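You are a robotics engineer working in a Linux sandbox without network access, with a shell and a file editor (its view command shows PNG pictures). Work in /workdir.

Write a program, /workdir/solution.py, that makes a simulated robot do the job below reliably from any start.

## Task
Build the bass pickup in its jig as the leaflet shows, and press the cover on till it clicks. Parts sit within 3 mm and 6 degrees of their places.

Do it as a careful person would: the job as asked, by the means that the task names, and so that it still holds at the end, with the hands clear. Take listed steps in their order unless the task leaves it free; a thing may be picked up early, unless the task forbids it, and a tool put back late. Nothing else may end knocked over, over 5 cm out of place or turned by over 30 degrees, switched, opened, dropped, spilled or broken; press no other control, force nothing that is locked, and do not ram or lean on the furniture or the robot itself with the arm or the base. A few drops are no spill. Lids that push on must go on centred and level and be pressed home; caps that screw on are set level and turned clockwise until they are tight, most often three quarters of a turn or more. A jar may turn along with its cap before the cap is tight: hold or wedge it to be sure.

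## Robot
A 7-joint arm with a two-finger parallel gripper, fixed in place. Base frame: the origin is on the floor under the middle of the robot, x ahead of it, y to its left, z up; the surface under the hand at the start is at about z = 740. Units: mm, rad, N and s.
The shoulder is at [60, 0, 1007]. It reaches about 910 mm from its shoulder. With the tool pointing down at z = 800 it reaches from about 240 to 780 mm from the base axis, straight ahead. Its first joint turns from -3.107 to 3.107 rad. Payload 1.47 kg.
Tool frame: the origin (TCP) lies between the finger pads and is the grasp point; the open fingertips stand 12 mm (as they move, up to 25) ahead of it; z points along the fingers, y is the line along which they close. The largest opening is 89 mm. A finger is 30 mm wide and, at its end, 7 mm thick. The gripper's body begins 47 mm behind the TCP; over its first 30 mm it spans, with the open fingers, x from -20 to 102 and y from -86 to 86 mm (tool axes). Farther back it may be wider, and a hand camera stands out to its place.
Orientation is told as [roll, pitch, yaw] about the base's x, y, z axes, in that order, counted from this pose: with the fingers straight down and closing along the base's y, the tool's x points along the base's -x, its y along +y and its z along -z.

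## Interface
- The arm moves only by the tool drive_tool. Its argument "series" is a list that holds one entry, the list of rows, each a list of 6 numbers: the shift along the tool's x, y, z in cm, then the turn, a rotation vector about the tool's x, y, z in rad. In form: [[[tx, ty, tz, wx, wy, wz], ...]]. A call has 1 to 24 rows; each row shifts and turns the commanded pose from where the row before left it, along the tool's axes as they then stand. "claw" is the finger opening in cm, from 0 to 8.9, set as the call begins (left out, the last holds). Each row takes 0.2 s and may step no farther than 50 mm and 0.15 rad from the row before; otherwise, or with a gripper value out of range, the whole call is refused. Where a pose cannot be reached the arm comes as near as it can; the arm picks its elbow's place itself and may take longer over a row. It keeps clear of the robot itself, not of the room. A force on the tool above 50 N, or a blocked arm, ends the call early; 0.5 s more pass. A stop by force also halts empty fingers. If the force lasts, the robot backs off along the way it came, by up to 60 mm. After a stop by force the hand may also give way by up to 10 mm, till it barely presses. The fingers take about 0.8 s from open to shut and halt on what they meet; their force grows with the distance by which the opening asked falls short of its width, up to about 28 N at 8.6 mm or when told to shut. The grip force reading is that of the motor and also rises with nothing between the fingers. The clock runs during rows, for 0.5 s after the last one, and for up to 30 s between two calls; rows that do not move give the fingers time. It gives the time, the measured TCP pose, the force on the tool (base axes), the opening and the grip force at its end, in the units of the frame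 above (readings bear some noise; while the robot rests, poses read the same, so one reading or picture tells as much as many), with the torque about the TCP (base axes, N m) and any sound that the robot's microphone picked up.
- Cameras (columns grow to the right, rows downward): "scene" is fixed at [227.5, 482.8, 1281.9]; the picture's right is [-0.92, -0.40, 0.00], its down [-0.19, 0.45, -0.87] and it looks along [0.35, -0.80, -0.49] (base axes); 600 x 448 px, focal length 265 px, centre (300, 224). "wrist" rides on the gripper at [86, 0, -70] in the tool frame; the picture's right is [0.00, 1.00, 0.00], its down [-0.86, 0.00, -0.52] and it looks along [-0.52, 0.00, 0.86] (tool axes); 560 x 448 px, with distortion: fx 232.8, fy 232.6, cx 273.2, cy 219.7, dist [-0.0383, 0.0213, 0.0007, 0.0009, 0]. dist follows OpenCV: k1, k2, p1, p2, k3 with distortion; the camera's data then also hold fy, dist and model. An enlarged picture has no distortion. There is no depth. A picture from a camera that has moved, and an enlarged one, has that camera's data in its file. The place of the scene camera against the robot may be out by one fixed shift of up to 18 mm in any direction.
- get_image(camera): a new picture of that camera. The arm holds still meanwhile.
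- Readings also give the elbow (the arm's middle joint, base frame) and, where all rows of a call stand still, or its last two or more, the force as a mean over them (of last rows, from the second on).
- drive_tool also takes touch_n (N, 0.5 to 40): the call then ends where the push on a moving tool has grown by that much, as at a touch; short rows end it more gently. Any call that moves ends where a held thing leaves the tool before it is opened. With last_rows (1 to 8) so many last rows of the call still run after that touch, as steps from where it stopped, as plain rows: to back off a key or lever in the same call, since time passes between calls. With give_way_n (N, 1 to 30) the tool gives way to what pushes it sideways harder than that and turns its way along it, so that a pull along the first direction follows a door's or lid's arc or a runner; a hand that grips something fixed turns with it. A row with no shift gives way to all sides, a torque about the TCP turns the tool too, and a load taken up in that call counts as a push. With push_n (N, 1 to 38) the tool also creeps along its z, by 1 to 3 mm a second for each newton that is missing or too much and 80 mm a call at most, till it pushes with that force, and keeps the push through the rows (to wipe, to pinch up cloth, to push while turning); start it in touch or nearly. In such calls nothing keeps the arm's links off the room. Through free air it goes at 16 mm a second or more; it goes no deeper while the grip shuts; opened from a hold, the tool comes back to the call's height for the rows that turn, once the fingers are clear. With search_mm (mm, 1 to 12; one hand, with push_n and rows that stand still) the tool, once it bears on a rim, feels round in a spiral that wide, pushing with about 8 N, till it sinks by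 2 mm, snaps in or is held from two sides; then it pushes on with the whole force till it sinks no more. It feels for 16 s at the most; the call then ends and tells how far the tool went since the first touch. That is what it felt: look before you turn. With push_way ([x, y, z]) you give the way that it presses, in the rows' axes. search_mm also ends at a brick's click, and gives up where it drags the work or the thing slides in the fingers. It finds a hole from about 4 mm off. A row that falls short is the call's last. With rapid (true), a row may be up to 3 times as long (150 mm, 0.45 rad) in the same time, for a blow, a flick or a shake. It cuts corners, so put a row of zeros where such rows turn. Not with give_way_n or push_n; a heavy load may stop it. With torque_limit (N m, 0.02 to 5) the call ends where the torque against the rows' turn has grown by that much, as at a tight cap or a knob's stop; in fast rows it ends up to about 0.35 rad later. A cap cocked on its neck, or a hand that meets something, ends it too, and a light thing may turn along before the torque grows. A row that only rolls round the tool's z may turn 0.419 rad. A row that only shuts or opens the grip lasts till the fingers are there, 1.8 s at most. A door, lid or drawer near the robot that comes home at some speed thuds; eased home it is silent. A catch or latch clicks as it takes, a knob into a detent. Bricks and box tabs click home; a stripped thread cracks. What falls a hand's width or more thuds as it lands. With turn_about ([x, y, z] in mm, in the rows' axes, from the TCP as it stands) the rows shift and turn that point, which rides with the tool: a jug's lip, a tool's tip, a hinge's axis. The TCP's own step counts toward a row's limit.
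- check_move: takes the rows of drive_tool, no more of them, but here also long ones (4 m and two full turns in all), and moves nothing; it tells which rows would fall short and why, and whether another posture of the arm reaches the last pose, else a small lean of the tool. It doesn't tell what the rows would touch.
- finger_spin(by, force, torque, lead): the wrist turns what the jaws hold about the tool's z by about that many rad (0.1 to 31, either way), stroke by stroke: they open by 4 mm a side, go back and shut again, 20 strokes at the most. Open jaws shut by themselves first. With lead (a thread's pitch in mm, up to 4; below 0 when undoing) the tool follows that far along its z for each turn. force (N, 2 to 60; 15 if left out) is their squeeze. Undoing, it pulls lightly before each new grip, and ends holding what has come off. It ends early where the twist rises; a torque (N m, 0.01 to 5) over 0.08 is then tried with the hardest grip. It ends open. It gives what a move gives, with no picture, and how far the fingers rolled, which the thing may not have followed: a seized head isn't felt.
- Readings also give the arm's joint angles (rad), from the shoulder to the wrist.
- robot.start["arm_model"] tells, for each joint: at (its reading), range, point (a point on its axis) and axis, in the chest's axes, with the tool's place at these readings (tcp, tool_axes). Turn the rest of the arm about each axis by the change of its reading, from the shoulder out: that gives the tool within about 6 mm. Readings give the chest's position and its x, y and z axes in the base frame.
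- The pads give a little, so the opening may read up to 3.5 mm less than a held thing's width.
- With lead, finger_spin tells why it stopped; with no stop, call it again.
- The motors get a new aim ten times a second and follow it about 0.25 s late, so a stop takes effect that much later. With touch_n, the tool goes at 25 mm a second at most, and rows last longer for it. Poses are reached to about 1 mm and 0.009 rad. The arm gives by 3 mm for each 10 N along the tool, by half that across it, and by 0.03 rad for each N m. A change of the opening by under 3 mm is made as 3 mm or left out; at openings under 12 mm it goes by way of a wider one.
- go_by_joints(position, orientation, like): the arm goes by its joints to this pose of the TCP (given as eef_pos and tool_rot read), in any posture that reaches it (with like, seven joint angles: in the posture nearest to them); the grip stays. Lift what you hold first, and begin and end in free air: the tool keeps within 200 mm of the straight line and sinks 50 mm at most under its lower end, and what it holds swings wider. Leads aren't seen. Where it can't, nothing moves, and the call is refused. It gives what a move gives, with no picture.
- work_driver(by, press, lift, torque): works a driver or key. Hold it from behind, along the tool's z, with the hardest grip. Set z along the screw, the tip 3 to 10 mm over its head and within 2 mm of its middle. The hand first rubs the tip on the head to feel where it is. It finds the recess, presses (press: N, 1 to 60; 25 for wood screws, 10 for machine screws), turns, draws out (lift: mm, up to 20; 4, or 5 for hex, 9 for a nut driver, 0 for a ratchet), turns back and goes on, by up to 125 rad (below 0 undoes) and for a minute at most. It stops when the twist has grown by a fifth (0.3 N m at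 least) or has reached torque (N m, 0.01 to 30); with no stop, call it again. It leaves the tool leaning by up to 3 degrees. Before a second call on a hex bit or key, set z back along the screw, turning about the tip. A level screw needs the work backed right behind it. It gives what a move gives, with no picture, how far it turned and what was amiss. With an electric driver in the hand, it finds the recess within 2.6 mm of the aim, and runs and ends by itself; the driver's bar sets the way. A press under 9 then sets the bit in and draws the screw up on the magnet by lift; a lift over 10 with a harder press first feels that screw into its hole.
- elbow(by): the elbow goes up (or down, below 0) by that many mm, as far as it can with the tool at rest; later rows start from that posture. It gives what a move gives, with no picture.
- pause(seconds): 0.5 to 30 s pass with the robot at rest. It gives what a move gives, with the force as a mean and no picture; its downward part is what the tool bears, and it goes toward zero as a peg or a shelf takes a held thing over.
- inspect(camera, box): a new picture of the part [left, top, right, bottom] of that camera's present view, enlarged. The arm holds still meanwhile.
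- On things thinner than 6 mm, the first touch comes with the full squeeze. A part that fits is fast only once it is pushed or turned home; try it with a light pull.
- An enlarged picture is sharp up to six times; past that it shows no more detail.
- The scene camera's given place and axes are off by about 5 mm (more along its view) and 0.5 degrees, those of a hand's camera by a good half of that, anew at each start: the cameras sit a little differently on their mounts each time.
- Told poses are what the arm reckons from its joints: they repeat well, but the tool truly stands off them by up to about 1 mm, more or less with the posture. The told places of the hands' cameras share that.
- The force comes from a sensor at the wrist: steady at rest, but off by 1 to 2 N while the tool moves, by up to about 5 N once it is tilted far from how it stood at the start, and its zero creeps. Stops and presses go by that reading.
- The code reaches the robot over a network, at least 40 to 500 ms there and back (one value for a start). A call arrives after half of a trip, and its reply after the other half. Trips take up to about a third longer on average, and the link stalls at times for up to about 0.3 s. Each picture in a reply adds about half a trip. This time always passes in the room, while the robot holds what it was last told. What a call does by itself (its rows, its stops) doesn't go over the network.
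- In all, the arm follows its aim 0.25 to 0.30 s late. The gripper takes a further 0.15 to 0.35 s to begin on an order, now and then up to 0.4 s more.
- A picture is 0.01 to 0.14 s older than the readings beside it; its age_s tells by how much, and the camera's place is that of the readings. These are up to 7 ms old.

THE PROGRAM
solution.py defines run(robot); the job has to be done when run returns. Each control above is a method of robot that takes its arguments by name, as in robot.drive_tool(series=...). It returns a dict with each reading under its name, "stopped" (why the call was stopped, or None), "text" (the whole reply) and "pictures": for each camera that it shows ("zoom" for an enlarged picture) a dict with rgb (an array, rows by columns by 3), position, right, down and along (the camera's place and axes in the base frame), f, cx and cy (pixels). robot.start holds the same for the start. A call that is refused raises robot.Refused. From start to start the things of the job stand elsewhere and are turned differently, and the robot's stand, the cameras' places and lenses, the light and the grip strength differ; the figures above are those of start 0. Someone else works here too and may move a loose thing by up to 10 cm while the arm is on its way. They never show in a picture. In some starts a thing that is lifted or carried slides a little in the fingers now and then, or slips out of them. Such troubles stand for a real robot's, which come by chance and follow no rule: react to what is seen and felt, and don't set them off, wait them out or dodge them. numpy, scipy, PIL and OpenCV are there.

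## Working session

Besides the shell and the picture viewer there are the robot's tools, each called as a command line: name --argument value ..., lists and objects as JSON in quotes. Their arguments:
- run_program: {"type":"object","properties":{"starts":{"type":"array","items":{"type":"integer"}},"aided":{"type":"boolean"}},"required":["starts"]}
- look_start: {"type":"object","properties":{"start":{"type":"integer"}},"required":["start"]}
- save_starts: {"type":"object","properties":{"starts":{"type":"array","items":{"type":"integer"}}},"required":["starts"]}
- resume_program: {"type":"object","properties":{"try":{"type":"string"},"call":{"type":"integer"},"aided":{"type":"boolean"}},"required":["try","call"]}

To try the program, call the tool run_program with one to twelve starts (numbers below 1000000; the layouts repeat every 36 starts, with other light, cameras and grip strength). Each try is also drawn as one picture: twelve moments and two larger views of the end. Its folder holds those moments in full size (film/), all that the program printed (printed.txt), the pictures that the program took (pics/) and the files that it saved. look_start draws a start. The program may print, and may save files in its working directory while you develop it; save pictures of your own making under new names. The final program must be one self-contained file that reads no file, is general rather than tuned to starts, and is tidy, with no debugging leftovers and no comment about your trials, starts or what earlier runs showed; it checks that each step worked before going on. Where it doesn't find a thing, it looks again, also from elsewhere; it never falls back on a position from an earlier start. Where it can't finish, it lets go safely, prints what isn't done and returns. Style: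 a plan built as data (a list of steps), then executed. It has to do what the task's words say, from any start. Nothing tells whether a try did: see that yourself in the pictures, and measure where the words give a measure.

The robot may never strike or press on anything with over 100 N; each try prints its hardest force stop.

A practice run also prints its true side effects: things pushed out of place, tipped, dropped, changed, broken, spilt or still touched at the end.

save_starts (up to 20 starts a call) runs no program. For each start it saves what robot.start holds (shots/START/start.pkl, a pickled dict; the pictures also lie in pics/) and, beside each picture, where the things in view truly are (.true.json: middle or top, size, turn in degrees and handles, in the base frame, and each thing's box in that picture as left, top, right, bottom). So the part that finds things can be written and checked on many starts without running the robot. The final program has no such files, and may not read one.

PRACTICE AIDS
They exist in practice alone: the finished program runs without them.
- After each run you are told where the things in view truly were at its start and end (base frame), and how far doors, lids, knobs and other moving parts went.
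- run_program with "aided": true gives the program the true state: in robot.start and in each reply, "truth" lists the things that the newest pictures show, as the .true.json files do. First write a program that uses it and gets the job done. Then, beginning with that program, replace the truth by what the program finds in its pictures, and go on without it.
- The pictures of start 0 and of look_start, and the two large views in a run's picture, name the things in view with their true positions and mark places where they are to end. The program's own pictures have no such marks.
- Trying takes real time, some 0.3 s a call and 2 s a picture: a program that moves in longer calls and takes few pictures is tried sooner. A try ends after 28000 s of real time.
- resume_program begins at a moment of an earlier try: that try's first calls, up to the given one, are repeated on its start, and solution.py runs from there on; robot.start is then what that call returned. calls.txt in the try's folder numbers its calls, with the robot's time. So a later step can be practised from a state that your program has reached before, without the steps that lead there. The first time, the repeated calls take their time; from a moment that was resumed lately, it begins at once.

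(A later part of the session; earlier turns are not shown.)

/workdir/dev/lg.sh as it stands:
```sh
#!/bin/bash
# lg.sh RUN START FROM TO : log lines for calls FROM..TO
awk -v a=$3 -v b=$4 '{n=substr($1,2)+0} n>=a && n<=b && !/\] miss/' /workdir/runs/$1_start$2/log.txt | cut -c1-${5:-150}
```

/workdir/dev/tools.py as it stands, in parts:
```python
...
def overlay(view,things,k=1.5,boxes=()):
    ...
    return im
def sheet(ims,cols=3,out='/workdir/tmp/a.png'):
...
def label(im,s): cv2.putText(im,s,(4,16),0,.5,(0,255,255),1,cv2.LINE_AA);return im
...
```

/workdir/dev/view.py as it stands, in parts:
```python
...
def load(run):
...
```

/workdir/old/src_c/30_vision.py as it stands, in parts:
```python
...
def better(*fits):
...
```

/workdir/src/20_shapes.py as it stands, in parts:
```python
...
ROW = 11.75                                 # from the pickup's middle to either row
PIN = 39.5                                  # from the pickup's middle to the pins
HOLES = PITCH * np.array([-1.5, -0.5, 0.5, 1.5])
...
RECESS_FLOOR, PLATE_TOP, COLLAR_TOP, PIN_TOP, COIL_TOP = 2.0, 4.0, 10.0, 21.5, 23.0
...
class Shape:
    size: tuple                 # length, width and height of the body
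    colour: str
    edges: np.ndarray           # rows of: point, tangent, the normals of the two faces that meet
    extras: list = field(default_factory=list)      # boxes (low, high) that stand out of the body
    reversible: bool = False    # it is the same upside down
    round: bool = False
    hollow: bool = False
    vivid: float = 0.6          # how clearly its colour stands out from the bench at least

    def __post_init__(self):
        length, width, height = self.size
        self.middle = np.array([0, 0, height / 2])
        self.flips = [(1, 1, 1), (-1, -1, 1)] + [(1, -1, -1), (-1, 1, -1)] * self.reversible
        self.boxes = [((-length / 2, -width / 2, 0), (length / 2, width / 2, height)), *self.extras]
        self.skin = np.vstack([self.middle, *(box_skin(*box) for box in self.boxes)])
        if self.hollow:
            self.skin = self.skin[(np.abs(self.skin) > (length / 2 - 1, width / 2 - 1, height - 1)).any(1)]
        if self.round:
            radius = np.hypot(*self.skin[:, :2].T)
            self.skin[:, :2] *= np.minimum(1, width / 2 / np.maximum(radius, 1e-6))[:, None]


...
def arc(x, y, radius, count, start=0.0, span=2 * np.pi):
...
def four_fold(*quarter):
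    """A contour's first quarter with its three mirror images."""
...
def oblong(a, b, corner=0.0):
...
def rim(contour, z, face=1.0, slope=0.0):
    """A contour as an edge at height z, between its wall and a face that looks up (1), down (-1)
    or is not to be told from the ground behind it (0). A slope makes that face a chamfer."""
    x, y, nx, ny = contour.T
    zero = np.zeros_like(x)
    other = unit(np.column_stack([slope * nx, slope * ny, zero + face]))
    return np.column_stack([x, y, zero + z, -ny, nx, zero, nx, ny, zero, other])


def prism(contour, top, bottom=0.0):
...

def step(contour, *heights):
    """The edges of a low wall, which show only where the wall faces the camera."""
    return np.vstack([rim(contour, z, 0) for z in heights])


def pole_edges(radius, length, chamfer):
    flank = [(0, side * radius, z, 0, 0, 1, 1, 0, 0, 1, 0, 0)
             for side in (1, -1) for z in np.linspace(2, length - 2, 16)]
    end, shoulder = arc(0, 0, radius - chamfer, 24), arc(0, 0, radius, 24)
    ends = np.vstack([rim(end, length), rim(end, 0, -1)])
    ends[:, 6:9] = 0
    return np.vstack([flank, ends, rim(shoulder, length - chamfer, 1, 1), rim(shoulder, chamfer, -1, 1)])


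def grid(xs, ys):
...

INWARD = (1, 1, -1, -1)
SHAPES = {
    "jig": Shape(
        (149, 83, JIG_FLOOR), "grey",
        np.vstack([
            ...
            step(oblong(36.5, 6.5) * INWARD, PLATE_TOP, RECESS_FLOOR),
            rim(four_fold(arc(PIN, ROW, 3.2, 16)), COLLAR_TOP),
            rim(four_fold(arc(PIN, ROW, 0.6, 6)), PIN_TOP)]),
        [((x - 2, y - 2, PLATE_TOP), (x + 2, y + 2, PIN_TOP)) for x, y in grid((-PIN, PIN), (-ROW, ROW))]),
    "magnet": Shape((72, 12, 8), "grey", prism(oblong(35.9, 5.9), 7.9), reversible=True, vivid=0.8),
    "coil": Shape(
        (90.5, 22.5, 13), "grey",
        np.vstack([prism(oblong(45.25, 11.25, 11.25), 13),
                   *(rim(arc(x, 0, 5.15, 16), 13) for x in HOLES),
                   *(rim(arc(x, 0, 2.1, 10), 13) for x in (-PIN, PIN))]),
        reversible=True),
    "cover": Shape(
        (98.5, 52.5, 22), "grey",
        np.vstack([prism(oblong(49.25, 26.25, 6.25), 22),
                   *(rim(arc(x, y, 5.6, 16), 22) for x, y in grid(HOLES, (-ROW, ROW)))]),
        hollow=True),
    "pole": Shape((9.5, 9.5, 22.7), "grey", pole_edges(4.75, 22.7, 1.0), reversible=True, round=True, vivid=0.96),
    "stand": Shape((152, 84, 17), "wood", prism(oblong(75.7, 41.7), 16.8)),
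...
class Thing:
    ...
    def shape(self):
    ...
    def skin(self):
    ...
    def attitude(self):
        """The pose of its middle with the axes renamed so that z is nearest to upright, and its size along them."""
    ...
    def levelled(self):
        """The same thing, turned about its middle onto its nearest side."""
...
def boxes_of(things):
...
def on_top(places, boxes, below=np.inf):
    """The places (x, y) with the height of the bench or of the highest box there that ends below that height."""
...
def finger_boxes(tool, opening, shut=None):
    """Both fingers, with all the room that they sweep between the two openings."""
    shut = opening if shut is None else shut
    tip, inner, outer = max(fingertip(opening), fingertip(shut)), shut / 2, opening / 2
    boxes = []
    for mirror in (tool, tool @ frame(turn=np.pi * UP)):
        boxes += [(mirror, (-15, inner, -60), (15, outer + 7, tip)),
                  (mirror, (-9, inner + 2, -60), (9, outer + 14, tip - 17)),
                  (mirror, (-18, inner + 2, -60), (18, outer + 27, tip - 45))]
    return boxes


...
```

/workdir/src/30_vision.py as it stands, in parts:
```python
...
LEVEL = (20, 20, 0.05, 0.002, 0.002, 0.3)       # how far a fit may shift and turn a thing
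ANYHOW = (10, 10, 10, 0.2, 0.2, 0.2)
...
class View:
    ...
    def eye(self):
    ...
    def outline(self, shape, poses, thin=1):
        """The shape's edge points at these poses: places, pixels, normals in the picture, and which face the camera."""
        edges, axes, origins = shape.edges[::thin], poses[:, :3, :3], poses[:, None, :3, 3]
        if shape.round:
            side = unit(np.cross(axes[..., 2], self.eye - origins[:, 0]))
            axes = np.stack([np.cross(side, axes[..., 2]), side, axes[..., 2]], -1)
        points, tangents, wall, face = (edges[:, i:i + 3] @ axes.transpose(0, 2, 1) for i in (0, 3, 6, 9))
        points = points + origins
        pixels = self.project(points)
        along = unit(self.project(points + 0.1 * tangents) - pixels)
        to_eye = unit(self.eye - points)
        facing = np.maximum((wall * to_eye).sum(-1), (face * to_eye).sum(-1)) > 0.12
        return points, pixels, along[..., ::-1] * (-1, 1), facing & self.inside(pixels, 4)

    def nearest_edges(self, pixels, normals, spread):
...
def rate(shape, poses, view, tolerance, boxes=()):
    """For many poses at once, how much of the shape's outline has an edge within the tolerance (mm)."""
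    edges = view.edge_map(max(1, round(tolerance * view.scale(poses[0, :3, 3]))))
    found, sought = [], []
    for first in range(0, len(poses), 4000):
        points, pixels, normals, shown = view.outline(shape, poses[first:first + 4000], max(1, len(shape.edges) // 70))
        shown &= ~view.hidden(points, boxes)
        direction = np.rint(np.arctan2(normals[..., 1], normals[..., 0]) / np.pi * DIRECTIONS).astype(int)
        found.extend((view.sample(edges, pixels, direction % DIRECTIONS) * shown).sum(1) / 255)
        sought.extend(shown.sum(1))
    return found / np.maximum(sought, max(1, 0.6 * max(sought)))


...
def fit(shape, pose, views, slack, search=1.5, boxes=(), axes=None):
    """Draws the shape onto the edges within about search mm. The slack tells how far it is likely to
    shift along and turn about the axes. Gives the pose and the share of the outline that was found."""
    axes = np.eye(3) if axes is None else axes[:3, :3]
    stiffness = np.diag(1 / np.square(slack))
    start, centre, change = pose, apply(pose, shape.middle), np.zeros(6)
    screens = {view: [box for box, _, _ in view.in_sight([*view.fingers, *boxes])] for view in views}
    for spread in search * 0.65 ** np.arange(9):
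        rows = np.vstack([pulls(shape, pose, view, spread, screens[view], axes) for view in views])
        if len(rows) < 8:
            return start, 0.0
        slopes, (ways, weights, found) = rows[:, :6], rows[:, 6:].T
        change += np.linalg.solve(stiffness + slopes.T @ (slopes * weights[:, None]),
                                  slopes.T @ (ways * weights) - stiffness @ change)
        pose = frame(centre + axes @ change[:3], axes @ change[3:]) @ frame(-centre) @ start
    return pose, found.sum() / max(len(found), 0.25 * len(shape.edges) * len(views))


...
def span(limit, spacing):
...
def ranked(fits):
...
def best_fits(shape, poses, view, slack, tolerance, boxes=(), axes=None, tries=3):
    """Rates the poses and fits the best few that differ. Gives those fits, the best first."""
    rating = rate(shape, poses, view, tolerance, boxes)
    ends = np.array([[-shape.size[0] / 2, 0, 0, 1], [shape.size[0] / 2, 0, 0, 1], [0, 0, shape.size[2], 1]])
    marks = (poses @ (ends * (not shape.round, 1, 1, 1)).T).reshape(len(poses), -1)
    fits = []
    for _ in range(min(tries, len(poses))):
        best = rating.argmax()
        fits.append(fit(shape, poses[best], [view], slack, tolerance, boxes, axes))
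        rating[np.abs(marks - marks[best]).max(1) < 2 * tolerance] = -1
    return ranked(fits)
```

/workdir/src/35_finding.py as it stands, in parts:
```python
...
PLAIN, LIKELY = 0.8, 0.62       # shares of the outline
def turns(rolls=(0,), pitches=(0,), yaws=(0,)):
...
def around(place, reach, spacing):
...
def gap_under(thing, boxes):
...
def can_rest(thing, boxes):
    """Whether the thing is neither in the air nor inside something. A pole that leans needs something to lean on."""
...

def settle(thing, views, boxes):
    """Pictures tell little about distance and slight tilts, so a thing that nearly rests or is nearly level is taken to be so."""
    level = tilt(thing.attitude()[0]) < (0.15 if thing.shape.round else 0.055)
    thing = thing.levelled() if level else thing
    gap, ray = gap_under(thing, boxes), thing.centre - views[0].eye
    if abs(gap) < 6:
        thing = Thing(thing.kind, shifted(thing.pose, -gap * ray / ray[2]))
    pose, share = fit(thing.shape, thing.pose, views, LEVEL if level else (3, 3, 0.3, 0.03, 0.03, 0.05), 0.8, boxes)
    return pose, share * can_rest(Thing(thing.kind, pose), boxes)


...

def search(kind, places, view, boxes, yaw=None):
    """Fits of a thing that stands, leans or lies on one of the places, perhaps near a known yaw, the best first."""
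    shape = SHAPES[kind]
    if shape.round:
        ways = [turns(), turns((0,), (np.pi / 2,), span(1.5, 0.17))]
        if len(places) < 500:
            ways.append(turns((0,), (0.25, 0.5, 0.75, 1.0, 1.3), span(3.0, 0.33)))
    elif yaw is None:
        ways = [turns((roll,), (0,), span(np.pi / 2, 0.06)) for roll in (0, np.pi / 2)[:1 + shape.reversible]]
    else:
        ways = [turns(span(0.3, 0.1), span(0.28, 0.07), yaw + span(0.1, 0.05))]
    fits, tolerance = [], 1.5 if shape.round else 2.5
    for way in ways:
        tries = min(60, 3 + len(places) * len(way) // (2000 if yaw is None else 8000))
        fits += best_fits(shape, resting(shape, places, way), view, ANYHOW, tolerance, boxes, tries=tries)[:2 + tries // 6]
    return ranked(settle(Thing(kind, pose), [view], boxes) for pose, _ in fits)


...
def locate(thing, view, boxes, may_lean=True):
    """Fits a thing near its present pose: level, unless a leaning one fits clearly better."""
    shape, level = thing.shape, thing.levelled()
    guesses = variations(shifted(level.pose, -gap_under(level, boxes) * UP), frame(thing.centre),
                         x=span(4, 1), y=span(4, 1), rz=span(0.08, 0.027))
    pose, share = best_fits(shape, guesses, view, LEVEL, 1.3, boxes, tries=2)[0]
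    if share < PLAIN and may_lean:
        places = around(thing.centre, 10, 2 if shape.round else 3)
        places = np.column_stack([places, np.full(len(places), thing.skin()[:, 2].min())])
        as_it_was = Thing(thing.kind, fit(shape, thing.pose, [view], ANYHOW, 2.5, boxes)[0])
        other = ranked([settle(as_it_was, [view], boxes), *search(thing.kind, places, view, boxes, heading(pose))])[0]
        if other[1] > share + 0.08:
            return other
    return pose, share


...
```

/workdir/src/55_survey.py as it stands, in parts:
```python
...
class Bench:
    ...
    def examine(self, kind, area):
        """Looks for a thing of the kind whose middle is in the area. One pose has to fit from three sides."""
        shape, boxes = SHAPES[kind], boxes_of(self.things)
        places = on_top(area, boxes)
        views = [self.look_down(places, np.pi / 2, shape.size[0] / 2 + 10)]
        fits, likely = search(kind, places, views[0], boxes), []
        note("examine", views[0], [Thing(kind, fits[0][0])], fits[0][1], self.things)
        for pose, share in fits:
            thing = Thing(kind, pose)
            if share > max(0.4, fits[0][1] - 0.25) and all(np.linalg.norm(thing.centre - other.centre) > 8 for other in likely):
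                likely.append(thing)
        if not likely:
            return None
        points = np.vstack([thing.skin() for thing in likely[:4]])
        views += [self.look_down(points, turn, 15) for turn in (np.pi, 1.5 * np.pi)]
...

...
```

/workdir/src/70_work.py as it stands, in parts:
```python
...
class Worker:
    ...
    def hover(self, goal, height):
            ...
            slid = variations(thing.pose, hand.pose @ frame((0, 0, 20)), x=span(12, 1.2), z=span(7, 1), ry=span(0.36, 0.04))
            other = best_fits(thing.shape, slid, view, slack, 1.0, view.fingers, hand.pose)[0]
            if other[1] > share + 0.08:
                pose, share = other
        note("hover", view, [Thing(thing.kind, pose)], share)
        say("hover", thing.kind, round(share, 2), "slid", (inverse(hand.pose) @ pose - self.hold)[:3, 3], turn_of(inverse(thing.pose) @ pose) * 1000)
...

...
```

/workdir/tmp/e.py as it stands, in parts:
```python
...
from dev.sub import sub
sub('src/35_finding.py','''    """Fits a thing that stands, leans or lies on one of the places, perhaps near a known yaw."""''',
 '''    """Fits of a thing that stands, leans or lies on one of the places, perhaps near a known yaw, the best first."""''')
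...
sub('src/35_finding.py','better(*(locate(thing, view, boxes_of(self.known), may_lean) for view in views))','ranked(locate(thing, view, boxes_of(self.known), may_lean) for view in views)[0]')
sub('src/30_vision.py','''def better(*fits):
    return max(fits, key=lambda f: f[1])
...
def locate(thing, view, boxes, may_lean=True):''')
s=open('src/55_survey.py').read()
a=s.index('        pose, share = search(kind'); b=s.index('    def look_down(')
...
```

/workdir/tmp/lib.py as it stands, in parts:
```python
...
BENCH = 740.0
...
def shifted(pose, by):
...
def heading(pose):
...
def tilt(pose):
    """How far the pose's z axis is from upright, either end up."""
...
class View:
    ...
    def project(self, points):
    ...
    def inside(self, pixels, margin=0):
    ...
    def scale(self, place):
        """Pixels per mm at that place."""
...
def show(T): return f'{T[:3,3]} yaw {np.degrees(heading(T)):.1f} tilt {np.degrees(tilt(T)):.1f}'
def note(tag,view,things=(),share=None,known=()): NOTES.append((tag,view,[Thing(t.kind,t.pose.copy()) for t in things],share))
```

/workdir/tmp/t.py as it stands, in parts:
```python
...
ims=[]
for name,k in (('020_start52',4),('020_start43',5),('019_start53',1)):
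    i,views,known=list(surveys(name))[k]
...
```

View /workdir/tmp/a.png

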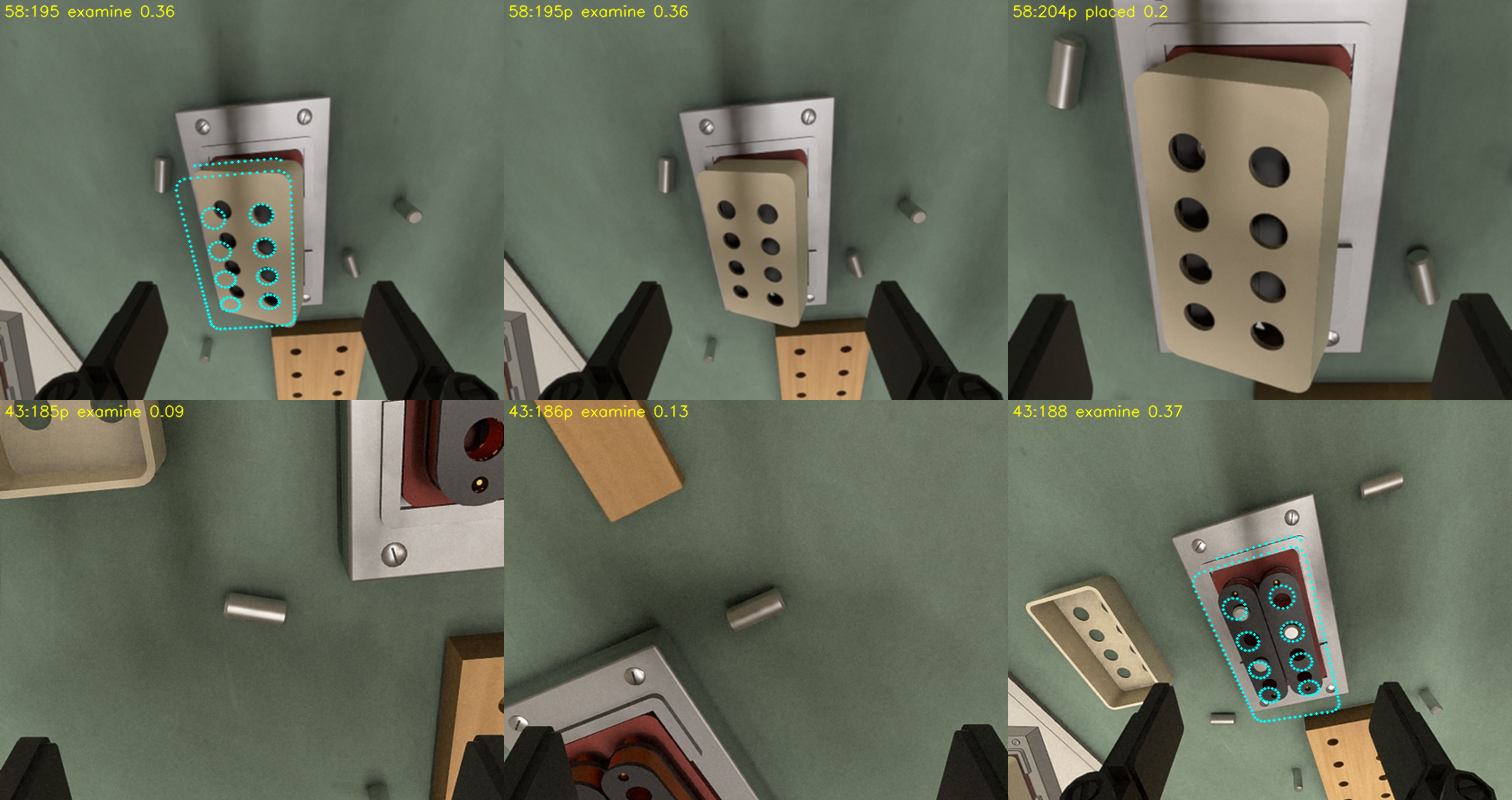

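```bash
cd /workdir && grep -E "INJECT|TROUBLE|survey|EVENT" runs/019_start39/log.txt | cut -c1-200 | head; python3 dev/view.py 019_start39 | tr '|' '\n' | grep -v overview | head -40 | tr '\n' '|'; echo; grep -E "INJECT|TROUBLE|EVENT" runs/020_start{38,49,50,54,56}/log.txt | cut -c5-170
```

```text
[51 p20] survey jig(547,-50,0) stand(508,135,0) cover(678,3,0) plate(343,-239,0) rest(481,-210,0) coil(699,-276,0) coil(628,-154,0) magnet(647,-92,0) pole(401,56,0) pole(440,13,0) pole(447,155,0) pole
[58 p21] EVENT None stopped in row 17: the held thing left the tool [546.5, -49.1, 814.5]
[59 p21] TROUBLE plate into the jig the plate is not in the fingers
[113 p46] survey jig(547,-50,0) stand(507,136,0) cover(677,4,0) rest(482,-211,0) coil(699,-277,0) coil(628,-154,0) magnet(647,-92,0) pole(441,12,0) pole(448,155,0) pole(649,166,0) pole(665,205,0) pole
[135 p50] INJECT plate [505.4 -62.5 839.6] jig [547.  -49.9 748. ]
[138 p50] TROUBLE plate into the jig the plate is not in the fingers
[195 p74] survey jig(547,-50,0) stand(507,135,0) cover(678,3,0) rest(482,-209,0) coil(629,-155,0) coil(699,-276,0) magnet(647,-93,0) pole(442,12,0) pole(633,68,0) pole(643,138,0) pole(649,166,0) pole(
[195 p74] TROUBLE plate into the jig no plate is to be seen
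[242 p94] EVENT refused go_by_joints it found no way there; nothing moved
[254 p100] survey jig(547,-50,0) stand(507,135,0) cover(678,4,0) rest(482,-210,0) coil(628,-154,0) coil(699,-277,0) magnet(647,-93,0) pole(441,12,0) pole(632,69,0) pole(644,138,0) pole(647,166,0) pole
 16 calibration jig 0.87 | 17 calibration jig 0.92 | 18 calibration jig 0.85 | 19 calibration jig 0.93 | 20 calibration jig 0.94 | 21 look plate 0.92 | 22 placed plate 0.24 | 39 examine plate 0.0 | 40 examine plate 0.0 | 41 examine plate 0.19 | 42 examine plate 0.2 | 43 examine plate 0.0 | 44 examine plate 0.93 | 45 second look plate 0.91 | 46 second look plate 0.91 | 47 look plate 0.9 | 48 hover plate 0.86 | 49 hover plate 0.85 | 50 look plate 0.94 | 51 placed plate 0.32 | 68 examine plate 0.0 | 69 examine plate 0.0 | 70 examine plate 0.0 | 71 examine plate 0.18 | 72 examine plate 0.0 | 73 examine plate 0.38 | 74 examine plate 0.3 | 75 placed plate 0.31 | 92 examine plate 0.16 | 93 examine plate 0.21 | 94 examine plate 0.0 | 95 examine plate 0.18 | 96 examine plate 0.0 | 97 examine plate 0.43 | 98 second look plate 0.21 | 99 second look plate 0.21 | 100 examine plate 0.32 | 101 placed plate 0.3 | 118 examine plate 0.0 | 119 examine plate 0.0 |
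/020_start38/log.txt:[64 p24] INJECT plate [ 576.5 -156.9  798.9] jig [ 596.2 -150.5  748. ]
/020_start38/log.txt:[67 p24] TROUBLE plate into the jig the plate is not in the fingers
/020_start38/log.txt:[122 p46] INJECT plate [404.6 168.8 798.7] jig [ 596.2 -150.5  748. ]
/020_start38/log.txt:[125 p46] TROUBLE plate into the jig the plate is not in the fingers
/020_start38/log.txt:[171 p64] EVENT None stopped in row 13: the held thing left the tool [554.8, -81.1, 799.1]
/020_start38/log.txt:[172 p64] EVENT None stopped in row 4: the held thing left the tool [585.5, -134.2, 791.8]
/020_start38/log.txt:[173 p64] TROUBLE plate into the jig the plate is not in the fingers
/020_start38/log.txt:[218 p82] EVENT None stopped in row 4: the held thing left the tool [494.7, -97.9, 808.0]
/020_start38/log.txt:[218 p82] TROUBLE plate into the jig the plate is not in the fingers
/020_start49/log.txt:[66 p27] TROUBLE plate into the jig the plate is not where it was
/020_start49/log.txt:[112 p45] INJECT plate [517.2 -70.5 799.8] jig [546.8 -49.5 748. ]
/020_start49/log.txt:[115 p45] TROUBLE plate into the jig the plate is not in the fingers
/020_start49/log.txt:[192 p73] INJECT plate [521.5 -97.7 799.2] jig [546.8 -49.5 748. ]
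/020_start49/log.txt:[195 p73] TROUBLE plate into the jig the plate is not in the fingers
/020_start49/log.txt:[260 p102] TROUBLE plate into the jig the plate is not where it was
/020_start49/log.txt:[318 p129] TROUBLE plate into the jig no plate is to be seen
/020_start50/log.txt:[70 p23] INJECT plate [ 575.4 -107.5  798.7] jig [597.4 -99.4 748. ]
/020_start50/log.txt:[73 p23] TROUBLE plate into the jig the plate is not in the fingers
/020_start50/log.txt:[140 p50] INJECT plate [ 487.5 -109.2  813.8] jig [597.4 -99.4 748. ]
/020_start50/log.txt:[143 p50] TROUBLE plate into the jig the plate is not in the fingers
/020_start50/log.txt:[211 p71] INJECT magnet [613.6 -99.5 820.2] jig [597.4 -99.4 748. ]
/020_start50/log.txt:[214 p71] TROUBLE magnet into the plate's recess the magnet is not in the fingers
/020_start50/log.txt:[269 p90] INJECT coil [ 675.9 -123.7  824.1] jig [597.4 -99.4 748. ]
/020_start50/log.txt:[272 p90] TROUBLE far coil onto its pins the coil is not in the fingers
/020_start50/log.txt:[438 p151] INJECT coil [ 510.1 -129.6  824.3] jig [597.4 -99.4 748. ]
/020_start50/log.txt:[441 p151] TROUBLE near coil onto its pins the coil is not in the fingers
/020_start50/log.txt:[599 p192] EVENT snap None [599.5, -100.3, 806.6]
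/020_start50/log.txt:[600 p192] EVENT None stopped in row 3: the held thing left the tool [596.3, -99.6, 808.1]
/020_start54/log.txt:[137 p34] INJECT coil [ 586.2 -216.   825.7] jig [ 546.9 -149.8  748. ]
/020_start54/log.txt:[140 p34] TROUBLE near coil onto its pins the coil is not in the fingers
/020_start54/log.txt:[193 p55] INJECT coil [ 591.2 -175.7  825.2] jig [ 546.9 -149.8  748. ]
/020_start54/log.txt:[196 p55] TROUBLE near coil onto its pins the coil is not in the fingers
/020_start54/log.txt:[241 p73] TROUBLE near coil onto its pins the fingers do not get down beside the coil
/020_start54/log.txt:[292 p94] TROUBLE near coil onto its pins the fingers do not get down beside the coil
/020_start56/log.txt:[79 p30] EVENT None stopped in row 5: the held thing left the tool [605.3, -127.5, 809.0]
/020_start56/log.txt:[80 p30] TROUBLE plate into the jig the plate is not in the fingers
/020_start56/log.txt:[148 p58] INJECT plate [ 563.5 -108.4  809. ] jig [547.1 -99.9 748. ]
/020_start56/log.txt:[151 p58] TROUBLE plate into the jig the plate is not in the fingers
/020_start56/log.txt:[248 p93] INJECT magnet [ 551.3 -157.5  819.5] jig [547.1 -99.9 748. ]
/020_start56/log.txt:[251 p93] TROUBLE magnet into the plate's recess the magnet is not in the fingers
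/020_start56/log.txt:[350 p133] TROUBLE magnet into the plate's recess the magnet is not where it was
/020_start56/log.txt:[444 p169] INJECT magnet [ 391.7 -208.9  815.4] jig [547.1 -99.9 748. ]
/020_start56/log.txt:[447 p169] TROUBLE magnet into the plate's recess the magnet is not in the fingers
/020_start56/log.txt:[530 p199] TROUBLE magnet into the plate's recess the magnet is not where it was
/020_start56/log.txt:[603 p227] TROUBLE magnet into the plate's recess the magnet is not where it was
```

```bash
cd /workdir && python3 - <<'E'
import sys; sys.path.insert(0,'/workdir')
from dev.tools import *
from dev.view import load
ims=[]
L=load('019_start39')
best=sorted([e for e in L[52:75]],key=lambda e:-(e['view'].inside(e['view'].project(np.array([446,-51,760.])),60))*e['view'].scale(np.array([446,-51,760.])))[:2]
for e in best:
    v=e['view'];u=v.project(np.array([446,-51,760.]));x0,y0=np.clip(u-(140,112),0,(280,224)).astype(int)
    ims.append(cv2.resize(v.rgb[y0:y0+224,x0:x0+280,::-1],None,fx=1.8,fy=1.8,interpolation=cv2.INTER_CUBIC))
for n,i in (('020_start49',27),('020_start38',64),('020_start38',82),('020_start54',73)):
    e=load(n)[i]; ims.append(label(overlay(e['view'],e['things'],0.9),f'{n} {i} {e["share"]}'))
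sheet(ims,3)
E
dev/lg.sh 020 49 56 66 200; dev/lg.sh 020 38 160 220 170
```

```text
[57 p23] examine pole 1 [619.4 113.7 740. ] yaw -3.4 tilt 0.0 0.88
[64 p26] examine pole 1 [651.6  49.3 740. ] yaw 63.8 tilt 0.0 0.91
[64 p26] survey jig(547,-49,0) stand(506,135,0) cover(694,-78,0) plate(418,-178,8) rest(438,-241,0) coil(598,-260,0) coil(723,-268,0) magnet(354,-52,0) pole(431,116,0) pole(455,250,0) pole(652,148,0) 
[66 p27] look plate [ 420.2 -173.3  740. ] yaw 141.8 tilt 0.0 0.1 moved [ 1.9  5.2 -6.6]
[66 p27] TROUBLE plate into the jig the plate is not where it was
[164 p63] survey jig(596,-151,0) stand(555,35,0) cover(421,-45,0) plate(402,171,0) rest(531,-310,0) coil(694,-99,0) coil(766,-259,0) magnet(397,-272,0) pole(382,62,0) pol
[166 p64] look plate [402.2 170.6 740. ] yaw 119.7 tilt 0.0 0.94 moved [ 0.3 -0.8  0. ]
[168 p64] down cost 0.0 lean 0 twist 1.6 open 61 floor True [ 1.1  0.4 -1.3] [0.  0.3 0.8]
[169 p64] grip 54.0 [-1.3 -0.5  4.4]
[171 p64] EVENT None stopped in row 13: the held thing left the tool [554.8, -81.1, 799.1]
[172 p64] EVENT None stopped in row 4: the held thing left the tool [585.5, -134.2, 791.8]
[173 p64] TROUBLE plate into the jig the plate is not in the fingers
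[176 p65] placed plate 0.31 [-1.1 -0.   2.2] [1.2 0.1 2.4]
[203 p77] unwind [-0.496, 0.421, 1.4, 1.794, -0.431, 1.292, -0.559]
[205 p77] unwound [0.62, 0.113, 0.087, 1.812, -0.007, 1.215, -0.86]
[212 p81] survey jig(596,-151,0) stand(556,35,0) cover(421,-45,0) plate(494,-55,19) rest(530,-309,0) coil(694,-97,0) coil(766,-260,0) magnet(398,-274,0) pole(382,63,0) po
[214 p82] look plate [494.4 -54.  749. ] yaw 118.2 tilt 19.1 0.89 moved [-0.5  0.3  0.2]
[216 p82] down cost 3.1 lean 19 twist 2.3 open 34 floor False [-0.5  0.1  0.9] [-0.1  0.1  0.5]
[217 p82] grip 26.9 [-0.   0.2  0.5]
[218 p82] EVENT None stopped in row 4: the held thing left the tool [494.7, -97.9, 808.0]
[218 p82] TROUBLE plate into the jig the plate is not in the fingers
[219 p82] cpu 106Traceback (most recent call last):
  File "<stdin>", line 6, in <module>
  File "<stdin>", line 6, in <lambda>
TypeError: The numpy boolean negative, the `-` operator, is not supported, use the `~` operator or the logical_not function instead.
```

View /workdir/tmp/a.png

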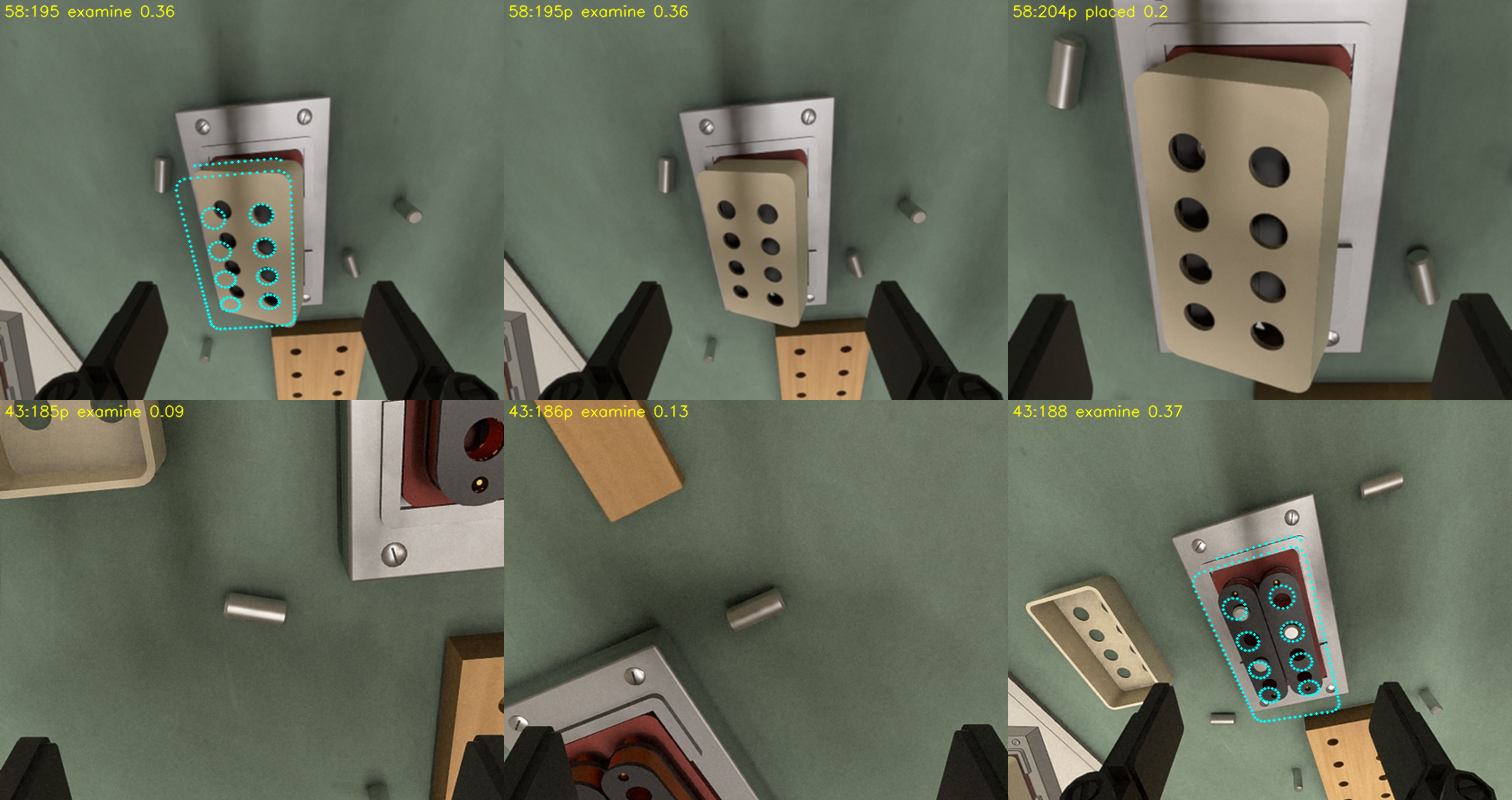

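```bash
cd /workdir && python3 - <<'E'
import sys; sys.path.insert(0,'/workdir')
from dev.tools import *
from dev.view import load
ims=[]
L=load('019_start39')
best=sorted([e for e in L[52:75]],key=lambda e:-1.0*(e['view'].inside(e['view'].project(np.array([446,-51,760.])),60))*e['view'].scale(np.array([446,-51,760.])))[:2]
for e in best:
    v=e['view'];u=v.project(np.array([446,-51,760.]));x0,y0=np.clip(u-(140,112),0,(280,224)).astype(int)
    ims.append(cv2.resize(v.rgb[y0:y0+224,x0:x0+280,::-1],None,fx=1.8,fy=1.8,interpolation=cv2.INTER_CUBIC))
for n,i in (('020_start49',27),('020_start38',64),('020_start38',82),('020_start54',73)):
    e=load(n)[i]; ims.append(label(overlay(e['view'],e['things'],0.9),f'{n} {i} {e["share"]}'))
sheet(ims,3)
E
```

```text
(no output)
```

View /workdir/tmp/a.png

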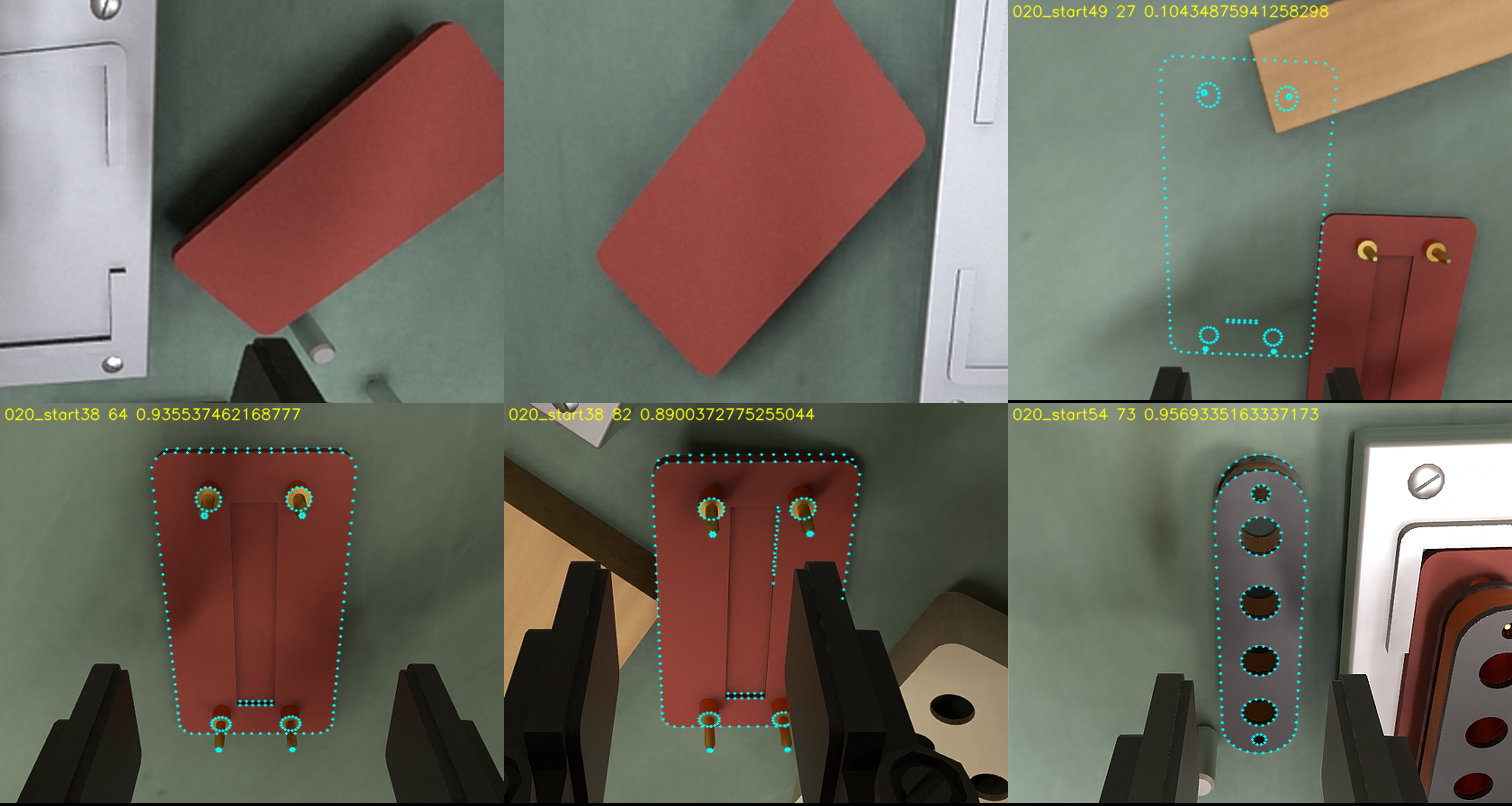

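```bash
cd /workdir && python3 - <<'E'
import sys; sys.path.insert(0,'/workdir')
from dev.sub import sub
f='src/20_shapes.py'
sub(f,"""    edges: np.ndarray           # rows of: point, tangent, the normals of the two faces that meet
    extras: list = field(default_factory=list)      # boxes (low, high) that stand out of the body
""","""    edges: np.ndarray           # rows of: point, tangent, the normals of the two faces that meet, the side it shows from
    extras: list = field(default_factory=list)      # boxes (low, high) that stand out of the body
    rolls: tuple = (0,)         # about its length, onto each side that it may have fallen on
""")
sub(f,"return np.column_stack([x, y, zero + z, -ny, nx, zero, nx, ny, zero, other])","return np.column_stack([x, y, zero + z, -ny, nx, zero, nx, ny, zero, other, zero])")
sub(f,'''def step(contour, *heights):
    """The edges of a low wall, which show only where the wall faces the camera."""
    return np.vstack([rim(contour, z, 0) for z in heights])
''','''def marks(contours, z, face=1.0):
    """Edges within a face, which show only from that side."""
    return rim(np.vstack(contours), z, face) + face * np.eye(13)[12]


def step(contour, *heights):
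    """The edges of a low wall, which show only from above and where the wall faces the camera."""
    return np.vstack([rim(contour, z, 0) + np.eye(13)[12] for z in heights])
''')
sub(f,"(0, side * radius, z, 0, 0, 1, 1, 0, 0, 1, 0, 0)","(0, side * radius, z, 0, 0, 1, 1, 0, 0, 1, 0, 0, 0)")
sub(f,"""            rim(four_fold(arc(PIN, ROW, 3.2, 16)), COLLAR_TOP),
            rim(four_fold(arc(PIN, ROW, 0.6, 6)), PIN_TOP)]),
        [((x - 2, y - 2, PLATE_TOP), (x + 2, y + 2, PIN_TOP)) for x, y in grid((-PIN, PIN), (-ROW, ROW))]),
    "magnet": Shape((72, 12, 8), "grey", prism(oblong(35.9, 5.9), 7.9), reversible=True, vivid=0.8),
    "coil": Shape(
        (90.5, 22.5, 13), "grey",
        np.vstack([prism(oblong(45.25, 11.25, 11.25), 13),
                   *(rim(arc(x, 0, 5.15, 16), 13) for x in HOLES),
                   *(rim(arc(x, 0, 2.1, 10), 13) for x in (-PIN, PIN))]),
        reversible=True),
    "cover": Shape(
        (98.5, 52.5, 22), "grey",
        np.vstack([prism(oblong(49.25, 26.25, 6.25), 22),
                   *(rim(arc(x, y, 5.6, 16), 22) for x, y in grid(HOLES, (-ROW, ROW)))]),
        hollow=True),
""","""            marks([four_fold(arc(PIN, ROW, 3.2, 16))], COLLAR_TOP),
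            marks([four_fold(arc(PIN, ROW, 0.6, 6))], PIN_TOP)]),
        [((x - 2, y - 2, PLATE_TOP), (x + 2, y + 2, PIN_TOP)) for x, y in grid((-PIN, PIN), (-ROW, ROW))],
        rolls=(0, np.pi)),
    "magnet": Shape(
        (72, 12, 8), "grey", prism(oblong(35.9, 5.9), 7.9),
        rolls=(0, np.pi / 2), reversible=True, vivid=0.8),
    "coil": Shape(
        (90.5, 22.5, 13), "grey",
        np.vstack([prism(oblong(45.25, 11.25, 11.25), 13), marks(COIL_HOLES, 13), marks(COIL_HOLES, 0, -1)]),
        rolls=(0, np.pi / 2), reversible=True),
    "cover": Shape(
        (98.5, 52.5, 22), "grey",
        np.vstack([prism(oblong(49.25, 26.25, 6.25), 22), marks(COVER_HOLES, 22),
                   marks(COVER_HOLES, 20, -1)[::2], marks([oblong(47.25, 24.25, 4.25)], 0, -1)]),
        rolls=(0, np.pi, np.pi / 2, -np.pi / 2), hollow=True),
""")
sub(f,"""INWARD = (1, 1, -1, -1)
""","""INWARD = (1, 1, -1, -1)
COIL_HOLES = [arc(x, 0, 5.15, 16) for x in HOLES] + [arc(x, 0, 2.1, 10) for x in (-PIN, PIN)]
COVER_HOLES = [arc(x, y, 5.6, 16) for x, y in grid(HOLES, (-ROW, ROW))]
""")
sub(f,"""        self.middle = np.array([0, 0, height / 2])
""","""        self.middle = np.array([0, 0, height / 2])
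        self.detail = np.count_nonzero(self.edges[:, 12] >= 0)      # how many edge points can show at once
""")
sub(f,"(mirror, (-9, inner + 2, -60), (9, outer + 14, tip - 17))","(mirror, (-9, inner + 2, -60), (9, outer + 14, tip - 7.5))")
f='src/30_vision.py'
sub(f,"""        facing = np.maximum((wall * to_eye).sum(-1), (face * to_eye).sum(-1)) > 0.12
""","""        facing = np.maximum((wall * to_eye).sum(-1), (face * to_eye).sum(-1)) > 0.12
        facing &= (edges[:, 12] == 0) | (edges[:, 12] * (axes[:, None, :, 2] * to_eye).sum(-1) > 0.12)
""")
sub(f,"max(1, len(shape.edges) // 70)","max(1, shape.detail // 70)")
sub(f,"0.25 * len(shape.edges) * len(views)","0.25 * shape.detail * len(views)")
sub(f,"""    marks = (poses @ (ends * (not shape.round, 1, 1, 1)).T).reshape(len(poses), -1)""","""    ends = (poses @ (ends * (not shape.round, 1, 1, 1)).T).reshape(len(poses), -1)""")
sub(f,"rating[np.abs(marks - marks[best]).max(1) < 2 * tolerance] = -1","rating[np.abs(ends - ends[best]).max(1) < 2 * tolerance] = -1")
f='src/50_calibration.py'
sub(f,"marks","spots",0)
f='src/35_finding.py'
sub(f,'''    level = tilt(thing.attitude()[0]) < (0.15 if thing.shape.round else 0.055)
    thing = thing.levelled() if level else thing
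    gap, ray = gap_under(thing, boxes), thing.centre - views[0].eye
    if abs(gap) < 6:
        thing = Thing(thing.kind, shifted(thing.pose, -gap * ray / ray[2]))
    pose, share = fit(thing.shape, thing.pose, views, LEVEL if level else (3, 3, 0.3, 0.03, 0.03, 0.05), 0.8, boxes)
    return pose, share * can_rest(Thing(thing.kind, pose), boxes)
''','''    def dropped(guess, slack):
        gap, ray = gap_under(guess, boxes), guess.centre - views[0].eye
        pose, share = fit(guess.shape, shifted(guess.pose, -gap * (abs(gap) < 6) * ray / ray[2]), views, slack, 0.8, boxes)
        return pose, share * can_rest(Thing(guess.kind, pose), boxes)

    leaning = dropped(thing, (3, 3, 0.3, 0.03, 0.03, 0.05))
    if tilt(thing.attitude()[0]) > (0.15 if thing.shape.round else 0.055):
        return leaning
    level = dropped(thing.levelled(), LEVEL)
    return level if thing.shape.round else plainer(level, leaning)
''')
sub(f,'''def settle(thing, views, boxes):''','''def plainer(usual, other):
    """The usual fit, unless the other is clearly better."""
    return other if other[1] > usual[1] + 0.08 else usual


def settle(thing, views, boxes):''')
sub(f,'''def search(kind, places, view, boxes, yaw=None):
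    """Fits of a thing that stands, leans or lies on one of the places, perhaps near a known yaw, the best first."""''','''def search(kind, places, view, boxes, near=None):
    """Fits of a thing that stands, leans or lies on one of the places, perhaps turned nearly as in a given pose, the best first."""''')
sub(f,'''    elif yaw is None:
        ways = [turns((roll,), (0,), span(np.pi / 2, 0.06)) for roll in (0, np.pi / 2)[:1 + shape.reversible]]
    else:
        ways = [turns(span(0.3, 0.1), span(0.28, 0.07), yaw + span(0.1, 0.05))]
''','''    elif near is None:
        ways = [turns((roll,), (0,), span(np.pi / 2, 0.06)) for roll in shape.rolls]
    else:
        roll, yaws = np.arctan2(near[2, 1], near[2, 2]), heading(near) + span(0.1, 0.05)
        ways = [turns(roll + span(0.5, 0.1), span(0.28, 0.07), yaws), *(turns((roll,), (0,), yaws) for roll in shape.rolls)]
''')
sub(f,"(2000 if yaw is None else 8000)","(2000 if near is None else 8000)")
sub(f,'''    if share < PLAIN and may_lean:
        places = around(thing.centre, 10, 2 if shape.round else 3)
        places = np.column_stack([places, np.full(len(places), thing.skin()[:, 2].min())])
        as_it_was = Thing(thing.kind, fit(shape, thing.pose, [view], ANYHOW, 2.5, boxes)[0])
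        other = ranked([settle(as_it_was, [view], boxes), *search(thing.kind, places, view, boxes, heading(pose))])[0]
        if other[1] > share + 0.08:
            return other
    return pose, share
''','''    if share > PLAIN or not may_lean:
        return pose, share
    low = thing.skin()[:, 2].min()
    floors = (low, max(BENCH, low - 15)) if low > BENCH + 6 and not shape.round else (low,)
    places = [(*place, z) for place in around(thing.centre, 10, 2 if shape.round else 3) for z in floors]
    as_it_was = Thing(thing.kind, fit(shape, thing.pose, [view], ANYHOW, 2.5, boxes)[0])
    return plainer((pose, share), ranked([settle(as_it_was, [view], boxes), *search(thing.kind, places, view, boxes, pose)])[0])
''')
sub(f,'''"""Fits a thing near its present pose: level, unless a leaning one fits clearly better."""''','''"""Fits a thing near its present pose: level, unless it fits clearly better leaning or on another side."""''')
f='src/70_work.py'
sub(f,'''            other = best_fits(thing.shape, slid, view, slack, 1.0, view.fingers, hand.pose)[0]
            if other[1] > share + 0.08:
                pose, share = other
''','''            pose, share = plainer((pose, share), best_fits(thing.shape, slid, view, slack, 1.0, view.fingers, hand.pose)[0])
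''')
f='src/55_survey.py'
sub(f,'''        note("examine", views[0]''','''        if not shape.round:
            fits = ranked(fits + [locate(Thing(kind, pose), views[0], boxes) for pose, share in fits[:2] if share > 0.25])
        note("examine", views[0]''')
E
cat > tmp/t1.py <<'E'
import sys,time; sys.path.insert(0,'/workdir')
from dev.tools import *
from dev.view import load
ims=[]
def known(L,i): return [Thing(*k) for k in next(e for e in L[i::-1] if e['known'])['known']]
def ex(name,i,kind,area):
    L=load(name); v=L[i]['view']; boxes=boxes_of(known(L,i)); t=time.time()
    fits=search(kind,on_top(area,boxes),v,boxes); a=fits[0][1]
    fits=ranked(fits+[locate(Thing(kind,p),v,boxes) for p,s in fits[:2] if s>0.25])
    print(name,i,round(a,2),[round(s,2) for _,s in fits[:4]],show(fits[0][0]),fits[0][0][2,2].round(2),f'{time.time()-t:.1f}s')
    ims.append(label(overlay(v,[Thing(kind,fits[0][0])],0.9),f'{name} {i} {fits[0][1]:.2f}'))
def lk(name,i):
    L=load(name); v=L[i]['view']; boxes=boxes_of(known(L,i)); t=time.time(); th=L[i]['things'][0]
    p,s=locate(th,v,boxes); print(name,i,round(L[i]['share'],2),round(s,2),show(p),f'{time.time()-t:.1f}s')
    ims.append(label(overlay(v,[Thing(th.kind,p)],0.9),f'{name} {i} {s:.2f}'))
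ex('020_start58',195,'cover',np.array(grid(647+span(41,3),-49+span(74,3))))
ex('020_start58',223,'cover',np.array(grid(647+span(41,3),-49+span(74,3))))
ex('020_start43',188,'cover',around(np.array([721,-164]),30,3))
ex('019_start39',73,'plate',around(np.array([446,-51]),30,3))
lk('020_start56',199); lk('020_start49',102)
sheet(ims,3)
E
python3 tmp/t1.py
```

```text
020_start58 195 0.4 [np.float64(0.42), np.float64(0.42), np.float64(0.4), np.float64(0.4)] [619.   -76.62 787.1 ] yaw 88.8 tilt 87.8 -0.04 53.8s
020_start58 223 0.42 [np.float64(0.42), np.float64(0.42), np.float64(0.37), np.float64(0.35)] [619.82 -63.66 790.91] yaw 88.6 tilt 88.2 -0.03 51.0s
020_start43 188 0.76 [np.float64(0.76), np.float64(0.76), np.float64(0.76), np.float64(0.76)] [ 719.38 -165.96  761.99] yaw -90.7 tilt 0.1 -1.0 16.1s
019_start39 73 0.99 [np.float64(0.99), np.float64(0.99), np.float64(0.99), np.float64(0.99)] [446.  -51.  761.5] yaw 44.2 tilt 0.0 -1.0 4.1s
020_start56 199 0.51 0.82 [ 385.23 -206.92  746.  ] yaw 53.6 tilt 90.0 3.2s
020_start49 102 0.58 0.49 [541.92 -75.99 759.  ] yaw -74.5 tilt 0.1 4.4s
```

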